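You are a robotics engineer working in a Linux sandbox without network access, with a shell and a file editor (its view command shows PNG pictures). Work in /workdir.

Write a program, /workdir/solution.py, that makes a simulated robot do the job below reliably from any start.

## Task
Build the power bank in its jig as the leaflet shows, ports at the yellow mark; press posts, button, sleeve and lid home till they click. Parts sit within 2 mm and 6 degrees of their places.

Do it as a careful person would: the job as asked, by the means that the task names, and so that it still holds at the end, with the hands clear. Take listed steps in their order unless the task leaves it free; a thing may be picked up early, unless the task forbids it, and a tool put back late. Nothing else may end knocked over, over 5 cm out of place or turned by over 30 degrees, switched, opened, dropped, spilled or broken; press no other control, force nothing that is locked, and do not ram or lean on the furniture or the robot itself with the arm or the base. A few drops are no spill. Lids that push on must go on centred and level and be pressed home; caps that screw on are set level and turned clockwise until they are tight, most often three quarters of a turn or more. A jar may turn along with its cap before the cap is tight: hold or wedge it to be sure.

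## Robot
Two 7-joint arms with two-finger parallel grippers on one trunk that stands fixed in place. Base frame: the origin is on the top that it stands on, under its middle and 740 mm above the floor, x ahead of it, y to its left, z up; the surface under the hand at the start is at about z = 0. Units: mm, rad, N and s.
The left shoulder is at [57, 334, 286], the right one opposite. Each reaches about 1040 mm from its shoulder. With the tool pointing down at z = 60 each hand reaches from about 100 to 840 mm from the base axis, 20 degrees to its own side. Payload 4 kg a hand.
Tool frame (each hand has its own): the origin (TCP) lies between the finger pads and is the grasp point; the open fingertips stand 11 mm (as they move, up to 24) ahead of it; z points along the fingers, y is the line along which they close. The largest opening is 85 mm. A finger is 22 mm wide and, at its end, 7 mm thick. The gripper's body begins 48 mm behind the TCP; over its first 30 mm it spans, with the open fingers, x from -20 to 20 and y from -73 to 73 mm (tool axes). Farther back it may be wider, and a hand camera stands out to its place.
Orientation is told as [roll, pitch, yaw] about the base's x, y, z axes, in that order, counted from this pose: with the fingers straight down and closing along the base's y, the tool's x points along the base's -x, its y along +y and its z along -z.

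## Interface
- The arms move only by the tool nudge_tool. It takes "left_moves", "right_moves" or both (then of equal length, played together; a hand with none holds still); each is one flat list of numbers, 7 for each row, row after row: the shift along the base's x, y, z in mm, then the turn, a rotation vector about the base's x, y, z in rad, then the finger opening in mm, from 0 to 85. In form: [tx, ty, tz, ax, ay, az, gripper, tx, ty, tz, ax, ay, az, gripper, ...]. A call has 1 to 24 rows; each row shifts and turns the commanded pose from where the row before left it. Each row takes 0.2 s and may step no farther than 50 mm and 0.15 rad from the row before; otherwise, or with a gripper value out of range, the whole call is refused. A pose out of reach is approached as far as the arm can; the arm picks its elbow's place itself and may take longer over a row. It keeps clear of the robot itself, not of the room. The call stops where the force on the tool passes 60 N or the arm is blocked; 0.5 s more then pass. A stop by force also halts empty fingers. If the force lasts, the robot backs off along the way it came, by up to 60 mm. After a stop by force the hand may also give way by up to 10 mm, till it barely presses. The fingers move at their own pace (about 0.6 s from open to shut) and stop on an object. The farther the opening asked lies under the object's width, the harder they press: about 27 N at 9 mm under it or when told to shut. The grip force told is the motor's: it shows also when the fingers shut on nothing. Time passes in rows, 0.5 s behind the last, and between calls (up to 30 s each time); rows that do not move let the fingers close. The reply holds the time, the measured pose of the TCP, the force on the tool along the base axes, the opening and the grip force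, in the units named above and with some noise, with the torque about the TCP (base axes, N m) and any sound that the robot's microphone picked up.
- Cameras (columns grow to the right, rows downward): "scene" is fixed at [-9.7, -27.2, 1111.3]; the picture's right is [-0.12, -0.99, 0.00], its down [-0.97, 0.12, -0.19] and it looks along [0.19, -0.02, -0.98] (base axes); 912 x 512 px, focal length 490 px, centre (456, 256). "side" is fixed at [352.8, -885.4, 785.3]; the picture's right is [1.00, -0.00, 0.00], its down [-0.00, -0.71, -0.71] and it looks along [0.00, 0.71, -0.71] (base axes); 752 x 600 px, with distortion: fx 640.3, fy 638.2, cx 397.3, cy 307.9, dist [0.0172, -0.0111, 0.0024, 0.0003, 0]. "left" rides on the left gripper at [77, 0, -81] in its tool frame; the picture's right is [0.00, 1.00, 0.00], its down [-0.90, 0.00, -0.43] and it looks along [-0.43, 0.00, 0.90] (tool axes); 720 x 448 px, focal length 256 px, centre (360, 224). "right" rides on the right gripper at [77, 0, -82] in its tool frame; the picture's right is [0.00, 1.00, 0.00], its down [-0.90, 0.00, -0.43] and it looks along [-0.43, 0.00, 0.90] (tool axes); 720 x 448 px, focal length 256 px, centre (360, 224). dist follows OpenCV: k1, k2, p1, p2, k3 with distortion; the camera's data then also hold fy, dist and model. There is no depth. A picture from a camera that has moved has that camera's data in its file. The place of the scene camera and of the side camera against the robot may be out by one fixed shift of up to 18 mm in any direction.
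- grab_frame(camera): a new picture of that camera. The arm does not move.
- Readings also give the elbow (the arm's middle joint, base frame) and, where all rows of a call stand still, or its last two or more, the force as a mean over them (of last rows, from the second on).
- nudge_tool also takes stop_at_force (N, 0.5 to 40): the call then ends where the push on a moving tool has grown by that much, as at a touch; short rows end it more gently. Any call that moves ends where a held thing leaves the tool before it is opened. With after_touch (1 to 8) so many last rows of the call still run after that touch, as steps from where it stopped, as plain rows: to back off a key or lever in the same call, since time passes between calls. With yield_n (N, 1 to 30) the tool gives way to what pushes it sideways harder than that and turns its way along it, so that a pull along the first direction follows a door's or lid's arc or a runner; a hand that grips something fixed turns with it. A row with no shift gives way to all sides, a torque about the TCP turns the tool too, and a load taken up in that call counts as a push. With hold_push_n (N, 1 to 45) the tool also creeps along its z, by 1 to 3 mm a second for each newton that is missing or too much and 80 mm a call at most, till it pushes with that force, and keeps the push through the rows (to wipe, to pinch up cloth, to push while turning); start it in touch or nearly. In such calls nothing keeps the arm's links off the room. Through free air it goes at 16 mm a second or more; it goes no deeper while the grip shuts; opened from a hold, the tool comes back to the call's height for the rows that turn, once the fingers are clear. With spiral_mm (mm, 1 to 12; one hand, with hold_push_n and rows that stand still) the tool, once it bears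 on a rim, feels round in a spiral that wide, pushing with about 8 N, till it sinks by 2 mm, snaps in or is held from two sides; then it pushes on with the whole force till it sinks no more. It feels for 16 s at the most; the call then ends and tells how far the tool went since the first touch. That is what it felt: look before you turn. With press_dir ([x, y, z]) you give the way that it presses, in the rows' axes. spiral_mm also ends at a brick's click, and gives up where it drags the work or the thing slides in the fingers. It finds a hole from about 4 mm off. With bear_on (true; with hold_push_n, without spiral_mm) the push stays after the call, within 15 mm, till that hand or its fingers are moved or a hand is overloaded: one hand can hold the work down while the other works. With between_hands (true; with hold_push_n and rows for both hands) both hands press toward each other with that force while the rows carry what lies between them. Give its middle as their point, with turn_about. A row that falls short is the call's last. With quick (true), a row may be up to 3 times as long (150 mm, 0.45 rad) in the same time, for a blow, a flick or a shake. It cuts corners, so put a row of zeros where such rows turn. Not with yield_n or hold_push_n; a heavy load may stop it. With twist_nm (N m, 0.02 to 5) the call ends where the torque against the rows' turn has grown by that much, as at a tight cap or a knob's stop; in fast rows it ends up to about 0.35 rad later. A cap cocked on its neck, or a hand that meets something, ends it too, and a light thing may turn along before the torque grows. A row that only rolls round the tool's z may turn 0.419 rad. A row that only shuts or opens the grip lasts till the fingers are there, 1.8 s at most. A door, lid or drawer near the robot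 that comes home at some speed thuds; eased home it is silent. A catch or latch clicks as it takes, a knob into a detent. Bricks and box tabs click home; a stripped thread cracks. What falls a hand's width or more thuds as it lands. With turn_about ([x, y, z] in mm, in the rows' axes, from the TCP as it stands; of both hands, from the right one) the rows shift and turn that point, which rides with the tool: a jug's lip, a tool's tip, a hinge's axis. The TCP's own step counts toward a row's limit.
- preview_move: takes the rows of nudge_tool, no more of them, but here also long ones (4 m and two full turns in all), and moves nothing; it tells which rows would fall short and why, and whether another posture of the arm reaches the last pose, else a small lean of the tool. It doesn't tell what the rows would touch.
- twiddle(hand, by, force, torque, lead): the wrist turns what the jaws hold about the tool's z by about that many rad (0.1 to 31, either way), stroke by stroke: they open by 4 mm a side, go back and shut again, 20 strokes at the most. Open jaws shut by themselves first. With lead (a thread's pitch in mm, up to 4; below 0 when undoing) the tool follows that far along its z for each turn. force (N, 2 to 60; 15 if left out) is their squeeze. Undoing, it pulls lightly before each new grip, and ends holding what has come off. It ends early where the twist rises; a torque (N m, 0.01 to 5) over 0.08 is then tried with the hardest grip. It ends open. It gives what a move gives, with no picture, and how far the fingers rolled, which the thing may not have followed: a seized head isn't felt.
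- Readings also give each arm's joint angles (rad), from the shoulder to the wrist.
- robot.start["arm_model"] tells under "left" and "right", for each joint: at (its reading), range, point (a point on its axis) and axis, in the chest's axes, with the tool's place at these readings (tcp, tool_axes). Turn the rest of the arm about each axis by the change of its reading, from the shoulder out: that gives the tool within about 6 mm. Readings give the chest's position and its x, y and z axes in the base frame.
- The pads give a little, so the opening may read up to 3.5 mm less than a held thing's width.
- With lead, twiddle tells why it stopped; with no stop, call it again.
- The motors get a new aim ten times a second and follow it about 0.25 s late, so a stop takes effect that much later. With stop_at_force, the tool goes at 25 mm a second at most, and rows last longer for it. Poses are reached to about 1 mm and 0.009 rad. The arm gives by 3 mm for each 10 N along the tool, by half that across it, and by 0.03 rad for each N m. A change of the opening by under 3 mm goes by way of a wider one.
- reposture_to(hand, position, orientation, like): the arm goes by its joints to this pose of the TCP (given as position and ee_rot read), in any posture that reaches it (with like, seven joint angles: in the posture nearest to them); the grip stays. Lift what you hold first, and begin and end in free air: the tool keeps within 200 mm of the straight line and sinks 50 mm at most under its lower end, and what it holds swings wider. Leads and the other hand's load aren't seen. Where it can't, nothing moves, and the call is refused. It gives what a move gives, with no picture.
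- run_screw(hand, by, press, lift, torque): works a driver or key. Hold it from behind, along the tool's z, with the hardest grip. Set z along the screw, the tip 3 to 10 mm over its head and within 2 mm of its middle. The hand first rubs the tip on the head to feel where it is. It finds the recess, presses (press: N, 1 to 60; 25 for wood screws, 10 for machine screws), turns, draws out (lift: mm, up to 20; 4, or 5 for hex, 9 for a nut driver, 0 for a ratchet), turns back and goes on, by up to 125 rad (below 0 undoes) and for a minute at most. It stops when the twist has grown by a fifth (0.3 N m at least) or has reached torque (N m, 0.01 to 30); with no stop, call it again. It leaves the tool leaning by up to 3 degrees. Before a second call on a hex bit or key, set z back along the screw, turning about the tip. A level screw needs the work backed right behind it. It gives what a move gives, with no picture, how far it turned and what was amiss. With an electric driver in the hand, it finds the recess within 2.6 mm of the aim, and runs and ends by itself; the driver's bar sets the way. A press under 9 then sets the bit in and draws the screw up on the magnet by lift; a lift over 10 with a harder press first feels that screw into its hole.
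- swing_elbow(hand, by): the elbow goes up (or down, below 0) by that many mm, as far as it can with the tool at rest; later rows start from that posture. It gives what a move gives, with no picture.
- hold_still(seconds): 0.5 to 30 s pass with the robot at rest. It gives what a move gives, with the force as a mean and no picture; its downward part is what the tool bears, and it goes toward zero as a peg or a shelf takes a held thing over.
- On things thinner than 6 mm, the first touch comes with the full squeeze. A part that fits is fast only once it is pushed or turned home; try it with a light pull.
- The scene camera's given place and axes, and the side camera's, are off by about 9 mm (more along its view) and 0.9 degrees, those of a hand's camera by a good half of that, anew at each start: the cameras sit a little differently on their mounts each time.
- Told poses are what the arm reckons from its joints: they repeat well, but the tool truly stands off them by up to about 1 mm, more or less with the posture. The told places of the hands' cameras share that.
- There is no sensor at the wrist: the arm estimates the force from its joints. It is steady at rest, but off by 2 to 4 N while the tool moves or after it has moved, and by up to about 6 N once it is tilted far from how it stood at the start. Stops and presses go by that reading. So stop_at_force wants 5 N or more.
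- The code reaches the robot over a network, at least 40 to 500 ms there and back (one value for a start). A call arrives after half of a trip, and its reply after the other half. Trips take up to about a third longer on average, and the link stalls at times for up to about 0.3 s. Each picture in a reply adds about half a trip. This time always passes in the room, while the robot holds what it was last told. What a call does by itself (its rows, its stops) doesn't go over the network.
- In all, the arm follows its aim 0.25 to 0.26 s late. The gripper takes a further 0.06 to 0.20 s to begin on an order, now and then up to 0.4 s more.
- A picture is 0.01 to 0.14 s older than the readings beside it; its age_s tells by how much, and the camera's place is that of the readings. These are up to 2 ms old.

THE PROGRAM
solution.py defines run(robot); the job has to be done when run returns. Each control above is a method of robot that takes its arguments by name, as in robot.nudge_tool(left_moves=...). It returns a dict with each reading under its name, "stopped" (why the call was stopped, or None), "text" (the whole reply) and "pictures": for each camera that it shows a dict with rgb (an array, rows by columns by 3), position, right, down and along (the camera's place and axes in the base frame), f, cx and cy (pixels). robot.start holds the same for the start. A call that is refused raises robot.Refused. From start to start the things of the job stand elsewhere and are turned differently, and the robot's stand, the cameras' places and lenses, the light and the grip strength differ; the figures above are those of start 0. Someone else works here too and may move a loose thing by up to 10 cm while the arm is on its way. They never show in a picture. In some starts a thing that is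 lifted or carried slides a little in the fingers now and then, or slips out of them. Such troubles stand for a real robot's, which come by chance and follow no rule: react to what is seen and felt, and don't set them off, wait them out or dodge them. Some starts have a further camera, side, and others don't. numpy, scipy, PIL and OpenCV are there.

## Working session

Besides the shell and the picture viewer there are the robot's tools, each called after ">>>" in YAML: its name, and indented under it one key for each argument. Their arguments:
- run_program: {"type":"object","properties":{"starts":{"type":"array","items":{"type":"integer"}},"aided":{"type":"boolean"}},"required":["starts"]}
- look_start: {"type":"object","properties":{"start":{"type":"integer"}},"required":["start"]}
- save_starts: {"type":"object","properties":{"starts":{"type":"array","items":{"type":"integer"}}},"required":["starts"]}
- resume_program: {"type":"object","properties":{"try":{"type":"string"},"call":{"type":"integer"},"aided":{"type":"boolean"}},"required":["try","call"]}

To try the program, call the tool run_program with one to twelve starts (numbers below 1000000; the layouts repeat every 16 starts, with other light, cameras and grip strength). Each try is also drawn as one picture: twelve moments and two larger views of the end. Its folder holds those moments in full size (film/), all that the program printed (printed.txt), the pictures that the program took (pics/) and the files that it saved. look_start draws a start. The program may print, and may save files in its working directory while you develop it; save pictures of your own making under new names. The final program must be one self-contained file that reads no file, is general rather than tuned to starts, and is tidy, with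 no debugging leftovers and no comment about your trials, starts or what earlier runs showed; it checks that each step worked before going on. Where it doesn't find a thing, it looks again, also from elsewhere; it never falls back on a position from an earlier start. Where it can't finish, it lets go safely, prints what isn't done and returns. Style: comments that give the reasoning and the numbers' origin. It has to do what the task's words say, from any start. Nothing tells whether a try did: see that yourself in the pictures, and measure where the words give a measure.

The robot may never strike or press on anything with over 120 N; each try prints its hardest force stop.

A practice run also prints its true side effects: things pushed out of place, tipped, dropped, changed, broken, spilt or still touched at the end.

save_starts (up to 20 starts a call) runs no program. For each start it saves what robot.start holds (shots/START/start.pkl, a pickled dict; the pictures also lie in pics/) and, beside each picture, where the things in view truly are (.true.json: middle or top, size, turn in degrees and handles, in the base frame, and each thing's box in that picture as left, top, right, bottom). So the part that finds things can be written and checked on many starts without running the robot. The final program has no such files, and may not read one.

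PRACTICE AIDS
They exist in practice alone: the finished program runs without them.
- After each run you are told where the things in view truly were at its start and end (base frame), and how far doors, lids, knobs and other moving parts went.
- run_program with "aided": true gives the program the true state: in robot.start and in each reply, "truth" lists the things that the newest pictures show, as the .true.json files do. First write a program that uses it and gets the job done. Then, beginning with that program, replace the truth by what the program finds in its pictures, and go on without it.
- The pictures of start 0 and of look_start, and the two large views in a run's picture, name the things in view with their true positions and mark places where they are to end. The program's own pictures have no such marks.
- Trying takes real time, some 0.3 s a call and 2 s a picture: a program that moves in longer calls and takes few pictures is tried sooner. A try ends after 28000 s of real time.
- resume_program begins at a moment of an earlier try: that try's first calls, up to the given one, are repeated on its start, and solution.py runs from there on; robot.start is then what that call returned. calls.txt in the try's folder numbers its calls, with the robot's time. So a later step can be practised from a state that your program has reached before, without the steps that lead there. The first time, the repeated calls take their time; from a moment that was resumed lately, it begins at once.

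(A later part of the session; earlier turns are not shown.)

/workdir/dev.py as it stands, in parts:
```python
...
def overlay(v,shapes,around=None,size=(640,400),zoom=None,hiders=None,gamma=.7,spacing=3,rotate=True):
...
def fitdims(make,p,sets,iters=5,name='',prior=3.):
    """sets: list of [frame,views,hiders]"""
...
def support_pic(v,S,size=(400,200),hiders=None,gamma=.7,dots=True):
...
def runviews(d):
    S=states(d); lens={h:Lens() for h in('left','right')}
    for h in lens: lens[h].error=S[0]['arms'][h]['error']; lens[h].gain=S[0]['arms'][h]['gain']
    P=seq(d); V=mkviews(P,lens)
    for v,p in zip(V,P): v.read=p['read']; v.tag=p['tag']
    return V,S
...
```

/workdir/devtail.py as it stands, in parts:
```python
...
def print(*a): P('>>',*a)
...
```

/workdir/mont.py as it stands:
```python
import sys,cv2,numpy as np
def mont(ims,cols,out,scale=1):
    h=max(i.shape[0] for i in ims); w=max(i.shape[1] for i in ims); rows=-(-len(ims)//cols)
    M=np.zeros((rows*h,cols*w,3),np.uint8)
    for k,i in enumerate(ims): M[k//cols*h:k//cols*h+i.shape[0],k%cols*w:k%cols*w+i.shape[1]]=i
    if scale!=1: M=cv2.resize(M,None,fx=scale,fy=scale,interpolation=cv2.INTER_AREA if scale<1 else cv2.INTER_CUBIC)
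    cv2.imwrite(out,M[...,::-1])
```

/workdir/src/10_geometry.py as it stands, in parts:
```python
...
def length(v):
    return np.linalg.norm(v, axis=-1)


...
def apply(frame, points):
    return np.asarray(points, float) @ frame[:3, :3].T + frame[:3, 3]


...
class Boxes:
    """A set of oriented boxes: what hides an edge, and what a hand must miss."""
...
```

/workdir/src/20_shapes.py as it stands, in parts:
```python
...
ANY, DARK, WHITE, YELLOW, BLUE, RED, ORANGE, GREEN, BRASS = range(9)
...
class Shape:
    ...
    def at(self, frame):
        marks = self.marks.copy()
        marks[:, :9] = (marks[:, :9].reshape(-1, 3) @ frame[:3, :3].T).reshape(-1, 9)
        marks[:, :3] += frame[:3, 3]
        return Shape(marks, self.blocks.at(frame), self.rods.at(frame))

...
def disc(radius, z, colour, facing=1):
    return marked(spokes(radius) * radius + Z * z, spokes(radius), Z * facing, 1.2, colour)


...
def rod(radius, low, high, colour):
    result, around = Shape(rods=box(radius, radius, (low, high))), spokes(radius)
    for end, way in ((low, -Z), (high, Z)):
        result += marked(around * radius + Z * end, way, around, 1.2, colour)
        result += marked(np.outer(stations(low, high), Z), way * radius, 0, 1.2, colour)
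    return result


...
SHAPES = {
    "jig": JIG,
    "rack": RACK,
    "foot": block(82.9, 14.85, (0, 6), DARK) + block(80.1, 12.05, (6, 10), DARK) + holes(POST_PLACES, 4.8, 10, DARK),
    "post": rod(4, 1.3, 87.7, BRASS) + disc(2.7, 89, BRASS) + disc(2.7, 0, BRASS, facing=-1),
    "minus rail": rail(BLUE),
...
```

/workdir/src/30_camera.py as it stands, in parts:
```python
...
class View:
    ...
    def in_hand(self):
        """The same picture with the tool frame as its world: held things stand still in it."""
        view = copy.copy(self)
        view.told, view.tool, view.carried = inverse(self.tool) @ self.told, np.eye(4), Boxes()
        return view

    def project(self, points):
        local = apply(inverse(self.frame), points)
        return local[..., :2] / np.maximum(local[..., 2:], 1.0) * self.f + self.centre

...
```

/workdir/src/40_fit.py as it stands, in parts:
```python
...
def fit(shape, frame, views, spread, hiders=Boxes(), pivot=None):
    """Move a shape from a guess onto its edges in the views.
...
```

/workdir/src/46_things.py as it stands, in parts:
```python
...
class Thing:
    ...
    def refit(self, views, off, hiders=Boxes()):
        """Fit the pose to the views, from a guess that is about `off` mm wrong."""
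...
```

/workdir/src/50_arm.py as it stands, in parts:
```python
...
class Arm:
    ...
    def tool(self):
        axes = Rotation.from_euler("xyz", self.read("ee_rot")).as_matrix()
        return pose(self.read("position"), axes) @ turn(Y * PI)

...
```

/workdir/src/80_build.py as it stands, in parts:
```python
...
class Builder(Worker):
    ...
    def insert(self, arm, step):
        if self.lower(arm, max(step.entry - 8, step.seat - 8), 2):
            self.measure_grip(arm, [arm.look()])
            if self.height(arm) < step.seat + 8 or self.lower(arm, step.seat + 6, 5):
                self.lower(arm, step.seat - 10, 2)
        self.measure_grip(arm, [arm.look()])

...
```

View /tmp/a.png

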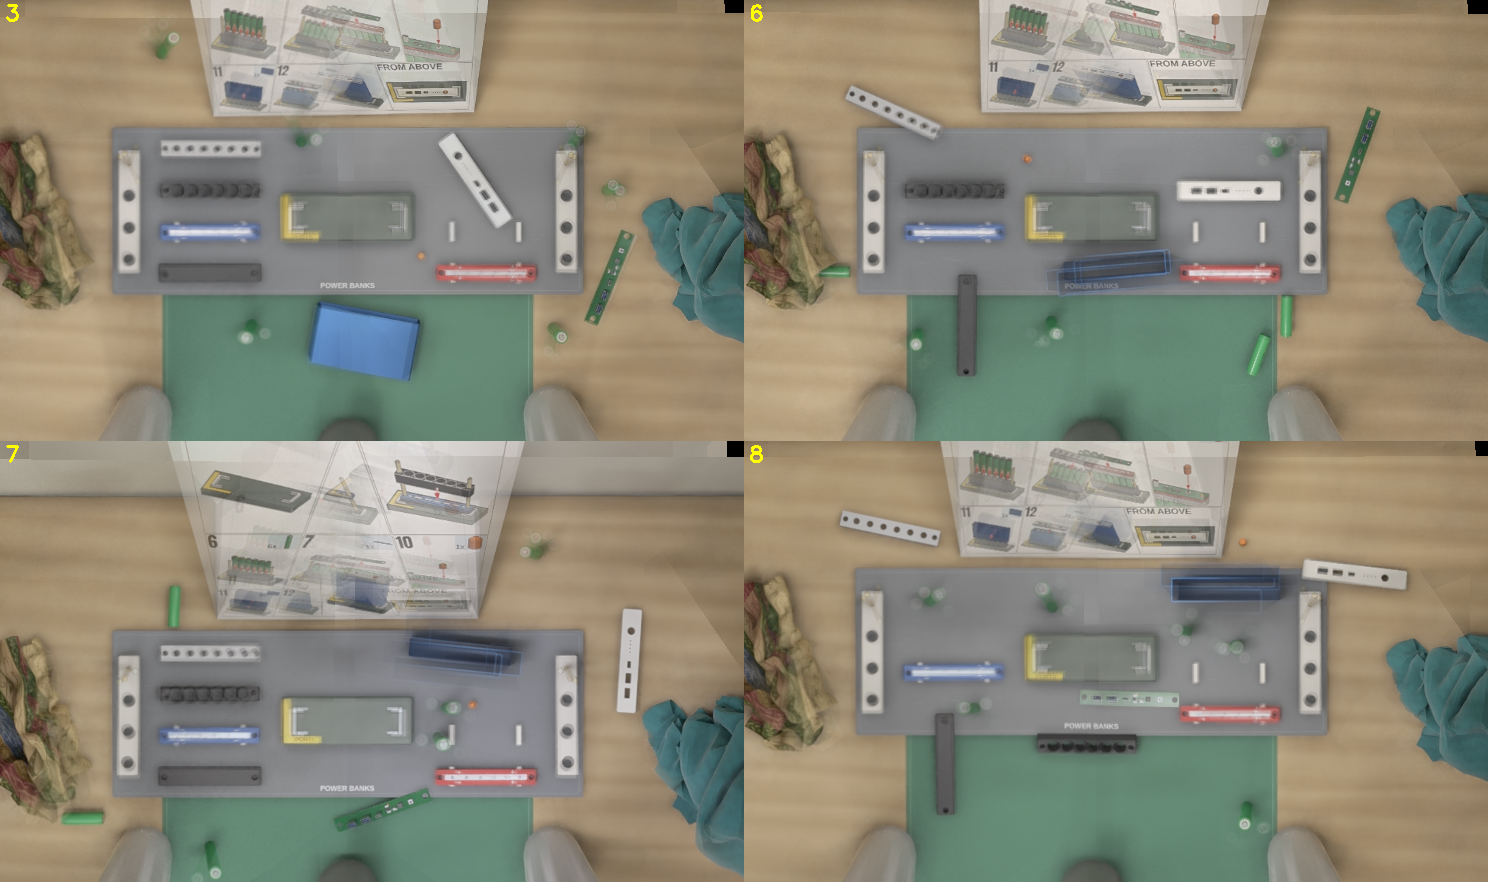

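```bash
cd /workdir; grep -v "aim #" runs/016_start13/log.txt | awk '/== foot/,/== post 73/' ; grep -v "aim #" runs/016_start13/log.txt | awk '/== cell 55/,/end t/'
```

```text
== foot 0  t=110 call=56 pic=26
 pick left [241 335  11] c5.1 g2.0 o14 q0.79
  grip #28 [-0.4 -0.2 0.6|11 -6 -4] q0.58 w30.1
  grip #29 [0.3 0.4 0.1|-3 0 0] q0.61 w30.1
  grip #31 [-0.1 0.2 -0.5|7 6 -2] q0.61 w30.1
  stack [-0.3 0.3 -0.5|0 -1 0] q0.64
  touch at 1.1 (aim -3.0) [-0.6  0.3  1.2]
  grip #32 [0.1 0.2 -0.2|-18 2 6] q0.60 w30.1
  let go at 1.2 truth 380 0 z0-10 y90 t1
== post -73  t=177 call=83 pic=33
 pick left [465 352  52] c2.0 g0.0 o14 q0.66
  grip #35 [0.1 -0.1 0.0|1 3 0] q0.71 w8.0
  grip #36 [-0.6 -0.1 -0.0|0 -5 0] q0.72 w8.0
  grip #38 [0.0 0.2 0.1|0 1 0] q0.76 w8.0
  stack [-0.2 -0.1 0.2|0 -1 4] q0.75
  grip #39 [-1.0 0.1 -0.1|-1 -11 0] q0.75 w8.0
   !heard snap
  touch at 1.2 (aim -8.0) [-0.5  0.   0.6]
  grip #40 [-0.7 0.0 -0.0|0 -7 0] q0.79 w8.0
  let go at 1.2 truth 380 73 z2-91 y-180 t0
== post 73  t=206 call=109 pic=41
== cell 55  t=523 call=361 pic=111
 pick left [ 185 -177    9] c4.5 g0.8 o14 q0.68
  grip #113 [0.7 0.1 0.2|0 1 0] q0.85 w17.8
 handover [255.57 156.66 220.45] [-0.6  -0.72 -0.35]
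  grip #114 [-0.2 0.0 0.2|0 -7 0] q0.76 w17.8
  grip #117 [0.3 0.5 0.2|-2 3 0] q0.78 w17.8
  grip #119 [-0.2 0.1 0.1|-1 0 0] q0.75 w17.8
  stack [0.5 0.0 0.6|-2 -4 2] q0.69
  grip #120 [0.2 0.2 -0.3|-3 0 0] q0.67 w17.8
  touch at 14.5 (aim 4.0) [-0.6  0.9  3.5]
  grip #121 [2.3 0.1 0.1|0 37 0] q0.63 w17.8
  let go at 14.4 truth 380 -55 z14-81 y86 t0
== shallow spacer 0  t=588 call=406 pic=122
 pick left [489 222  13] c2.3 g0.0 o14 q0.78
  grip #124 [-0.2 -0.2 0.2|-18 0 1] q0.69 w24.8
  grip #125 [-0.1 -0.2 -0.0|0 0 0] q0.70 w24.8
  grip #127 [0.1 0.2 0.0|1 0 0] q0.66 w24.8
  stack [0.3 0.3 0.6|-1 -4 4] q0.66
  grip #128 [0.1 0.1 0.1|-3 0 0] q0.72 w24.8
  touch at 69.2 (aim 60.0) [-0.2  0.8  2.8]
  grip #129 [-0.1 -0.1 -0.1|5 1 0] q0.62 w24.8
  let go at 69.3 truth 380 0 z69-83 y-90 t4
== plus rail 0  t=626 call=437 pic=130
 pick left [ 291 -222   17] c3.4 g0.0 o14 q0.84
>> the fingers did not close properly on the plus rail
== plus rail 0  t=653 call=460 pic=137
 pick left [ 286 -222   17] c3.4 g0.0 o14 q0.85
>> the fingers did not close properly on the plus rail
== plus rail 0  t=684 call=483 pic=144
 pick left [ 286 -222   17] c3.4 g0.0 o14 q0.84
  grip #146 [0.0 0.0 0.3|-3 -6 0] q0.85 w24.1
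  grip #147 [-0.1 -0.1 -0.1|1 6 0] q0.82 w24.1
  grip #149 [-0.1 -0.1 -0.2|0 0 0] q0.83 w24.1
  stack [0.3 0.2 -0.8|0 -5 2] q0.55
  grip #150 [0.0 0.0 0.0|-1 1 0] q0.76 w24.1
  touch at 82.3 (aim 72.0) [-1.   0.9  1.6]
  grip #151 [-0.1 -0.0 0.1|0 -1 0] q0.75 w24.1
  let go at 82.2 truth 380 -1 z81-86 y-90 t1
== board 0  t=713 call=510 pic=152
 pick right [ 234 -321    6] c5.4 g2.0 o14 q0.66
  grip #154 [0.0 0.8 1.3|-5 0 3] q0.72 w7.3
  grip #155 [-0.3 0.2 0.1|0 0 -1] q0.74 w7.3
  grip #157 [-0.3 0.0 -0.7|-10 -9 4] q0.69 w7.3
  stack [0.4 -0.1 -0.5|1 0 5] q0.61
  grip #158 [-0.3 -0.2 0.5|18 0 -9] q0.61 w7.3
  touch at 85.9 (aim 76.0) [-2.7  3.2  3.6]
  grip #159 [0.1 -0.1 0.0|-5 3 2] q0.57 w6.6
  let go at 85.8 truth 380 1 z86-98 y-90 t0
== button 48  t=746 call=536 pic=160
 pick right [ 339 -234   12] c3.1 g1.0 o14 q0.88
  grip #162 [-0.9 0.0 -0.0|0 -13 0] q0.43 w10.5
  grip #163 [-0.2 0.0 -0.0|0 3 0] q0.48 w10.5
  grip #165 [-0.2 0.0 -0.1|0 7 0] q0.46 w10.5
  stack [0.4 0.4 -0.1|0 1 3] q0.60
   !heard snap
  touch at 89.5 (aim 87.0) [-2.9  1.9  6.4]
  grip #166 [-0.8 0.1 -0.1|0 27 0] q0.56 w10.5
  let go at 89.8 truth 381 -47 z90-100 y-123 t1
== sleeve 0  t=773 call=561 pic=167
 pick right [ 569 -300   48] c2.4 g0.0 o13 q0.76
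  grip #169 [-0.2 -0.7 -0.1|6 0 1] q0.78 w30.1
  grip #170 [0.5 1.7 0.1|-12 0 -2] q0.75 w30.1
  grip #172 [-0.1 -0.1 0.0|3 -2 0] q0.71 w30.1
  stack [0.4 1.0 0.3|1 1 3] q0.69
  grip #173 [0.2 0.0 0.2|-1 2 1] q0.74 w30.1
  touch at 6.8 (aim -4.0) [-1.  -0.6  1.2]
  grip #174 [-0.4 -0.5 0.0|2 -5 0] q0.71 w30.1
  let go at 6.7 truth 380 1 z7-95 y-90 t0
  before press truth 380 1 z7-95 y-90 t0
   !heard snap
   !stop nudge_tool stopped in row 1 (right hand): the held thing left the tool; the commanded pose is now the measured one
  press 0.8:2 0.4:5 -0.5:8 CLICK -0.7:13 CLICK -0.8:17 CLICK -0.7:19 CLICK -1.2:20 CLICK -1.3:24 CLICK -1.4:27 CLICK -1.6:30 CLICK -1.8:33 CLICK -2.1:36 CLICK -4.1:3 CLICK -5.1:7 CLICK -5.5:9 CLICK -6.4:13 CLICK
  after press truth 381 1 z6-94 y-90 t0
== lid 0  t=841 call=611 pic=177
 pick right [ 423 -222   12] c2.2 g0.0 o14 q0.90
  grip #179 [0.6 0.4 0.6|-7 -5 1] q0.91 w30.1
  grip #180 [-0.2 0.1 -0.4|2 2 0] q0.95 w30.1
  grip #182 [0.1 0.1 0.1|-3 -1 0] q0.93 w30.1
  stack [0.7 1.0 0.3|1 1 0] q0.78
  grip #183 [0.1 -0.1 -0.2|6 0 0] q0.95 w30.1
  touch at 90.6 (aim 79.5) [-1.   1.4  2.1]
  grip #184 [0.0 -0.1 0.2|0 0 0] q0.95 w30.1
  let go at 90.4 
  before press 
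   !heard snap
  press 13.9:0 11.8:1 10.7:2 8.1:2 6.3:1 4.3:2 2.2:2 0.8:3 0.7:4 0.5:9 0.4:12 0.3:17 -0.7:19 CLICK -0.7:23 CLICK -0.8:25 CLICK -0.9:28 CLICK
  after press 
end t=896 real=1184
```

```bash
cd /workdir; cat > /tmp/b.py <<'E'
import sys; sys.path.insert(0,'/workdir')
from dev import *
V,S=runviews('016_start13')
ims=[]
for i in (160,161,162,165):
    v=V[i]; t=[t for t in v.truth if t['name']=='push button'][0]; print(t)
    ims.append(overlay(v,[],around=[t['centre']],size=(360,360),zoom=7))
for i in (112,113,115,116):
    v=V[i]; t=min([t for t in v.truth if t['name']=='round cell'],key=lambda t:length(v.tool[:3,3]-t['centre']))
    ims.append(overlay(v,[],around=[t['centre']],size=(360,360),zoom=2.2 if i<114 else 3.5))
mont(ims,4,'/tmp/a.png')
E
python /tmp/b.py
```

```text
{'name': 'push button', 'centre': [339.0, -234.0, 13.0], 'size': [10.0, 10.0, 10.0], 'yaw': 162.0, 'tilt': 0, 'foot_top_z': [8.0, 19.0]}
{'name': 'push button', 'centre': [339.0, -234.0, 13.0], 'size': [10.0, 10.0, 10.0], 'yaw': 162.0, 'tilt': 0, 'foot_top_z': [8.0, 19.0]}
{'name': 'push button', 'centre': [340.0, -234.0, 142.0], 'size': [10.0, 10.0, 10.0], 'yaw': 162.0, 'tilt': 0, 'foot_top_z': [137.0, 147.0]}
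{'name': 'push button', 'centre': [411.0, -48.0, 132.0], 'size': [10.0, 10.0, 10.0], 'yaw': -123.0, 'tilt': 1, 'foot_top_z': [126.0, 137.0]}
```

View /tmp/a.png

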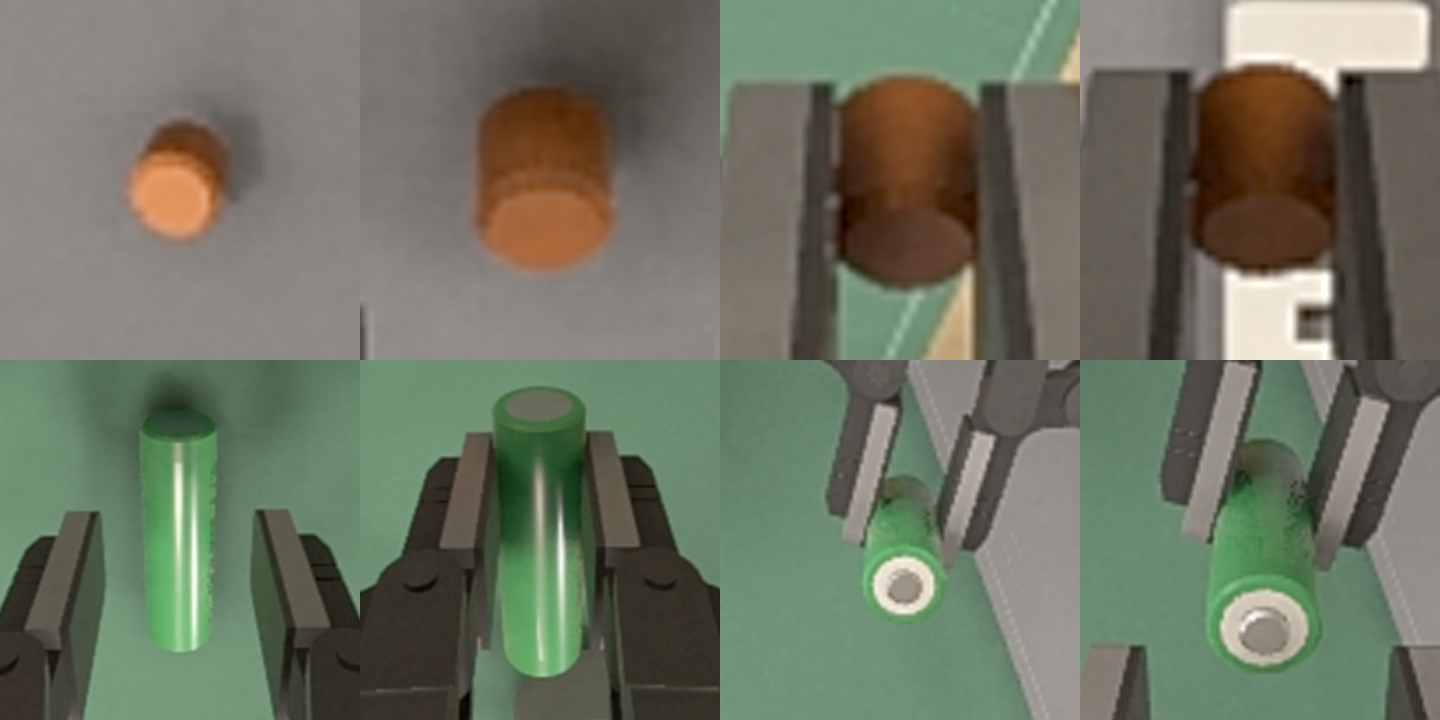

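```bash
cd /workdir; cat > /tmp/b.py <<'E'
import sys; sys.path.insert(0,'/workdir')
from dev import *
sets=[];hand=[]
for d in ('016_start13','016_start4'):
    V,S=runviews(d); I=[i for i,v in enumerate(V) if v.tag=='button']
    f=[f for k,f,q in S[0]['loose'] if k=='button'][0]
    t=Thing('button',f).refit([V[i] for i in I[:2]],2); sets.append([t.frame,[V[i] for i in I[:2]],Boxes()])
    g=[s for s in S if s['what']=='grip' and s['n']==I[2]+1][0]['arms'][V[I[2]].h]['grip']
    hand+=[(g,V[i].in_hand()) for i in I[2:6:3]]
def make(r,r2,r3,h): return rod(r,0,7,ORANGE)+disc(r2,h,ORANGE)+disc(r3,h-1,ORANGE)
sh=fitdims(make,dict(r=5,r2=4.3,r3=5.2,h=10),sets)
opts=[SHAPES['button'],rod(5.1,0,9.2,ORANGE)+disc(4.4,10,ORANGE),rod(5.1,0,9.2,ORANGE)+disc(4.4,10,ORANGE)+disc(5.2,9.2,ORANGE),rod(5.0,0,8.6,ORANGE)+disc(4.5,10,ORANGE)]
for o in opts:
    print([round(fit(o,g,[v],(1,1,1,.01,.01,.01))[1],2) for g,v in hand],[round(fit(o,s[0],s[1],(1,1,1,.003,.003,.01))[1],2) for s in sets])
g,v=hand[0]; p=v.project(apply(g,[(0,0,10)]))[0].astype(int); c=v.rgb[p[1],p[0]]*v.lens.gain; print(c,np.log((c[[0,2]]+12)/(c[1]+12)))
mont([support_pic(v,opts[1].at(fit(opts[1],g,[v],(1,1,1,.01,.01,.01))[0]),(300,300)) for g,v in hand],4,'/tmp/a.png')
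E
python /tmp/b.py
```

```text
 r=4.83(0.17) r2=4.72(0.08) r3=5.23(0.08) h=9.28(0.29) [0.73 0.78]
[np.float64(0.48), np.float64(0.48), np.float64(0.49), np.float64(0.36)] [np.float64(0.8), np.float64(0.71)]
[np.float64(0.57), np.float64(0.61), np.float64(0.42), np.float64(0.57)] [np.float64(0.76), np.float64(0.68)]
[np.float64(0.48), np.float64(0.62), np.float64(0.49), np.float64(0.46)] [np.float64(0.75), np.float64(0.75)]
[np.float64(0.5), np.float64(0.53), np.float64(0.55), np.float64(0.53)] [np.float64(0.79), np.float64(0.73)]
[43.96 24.38 14.79] [ 0.43 -0.31]
```

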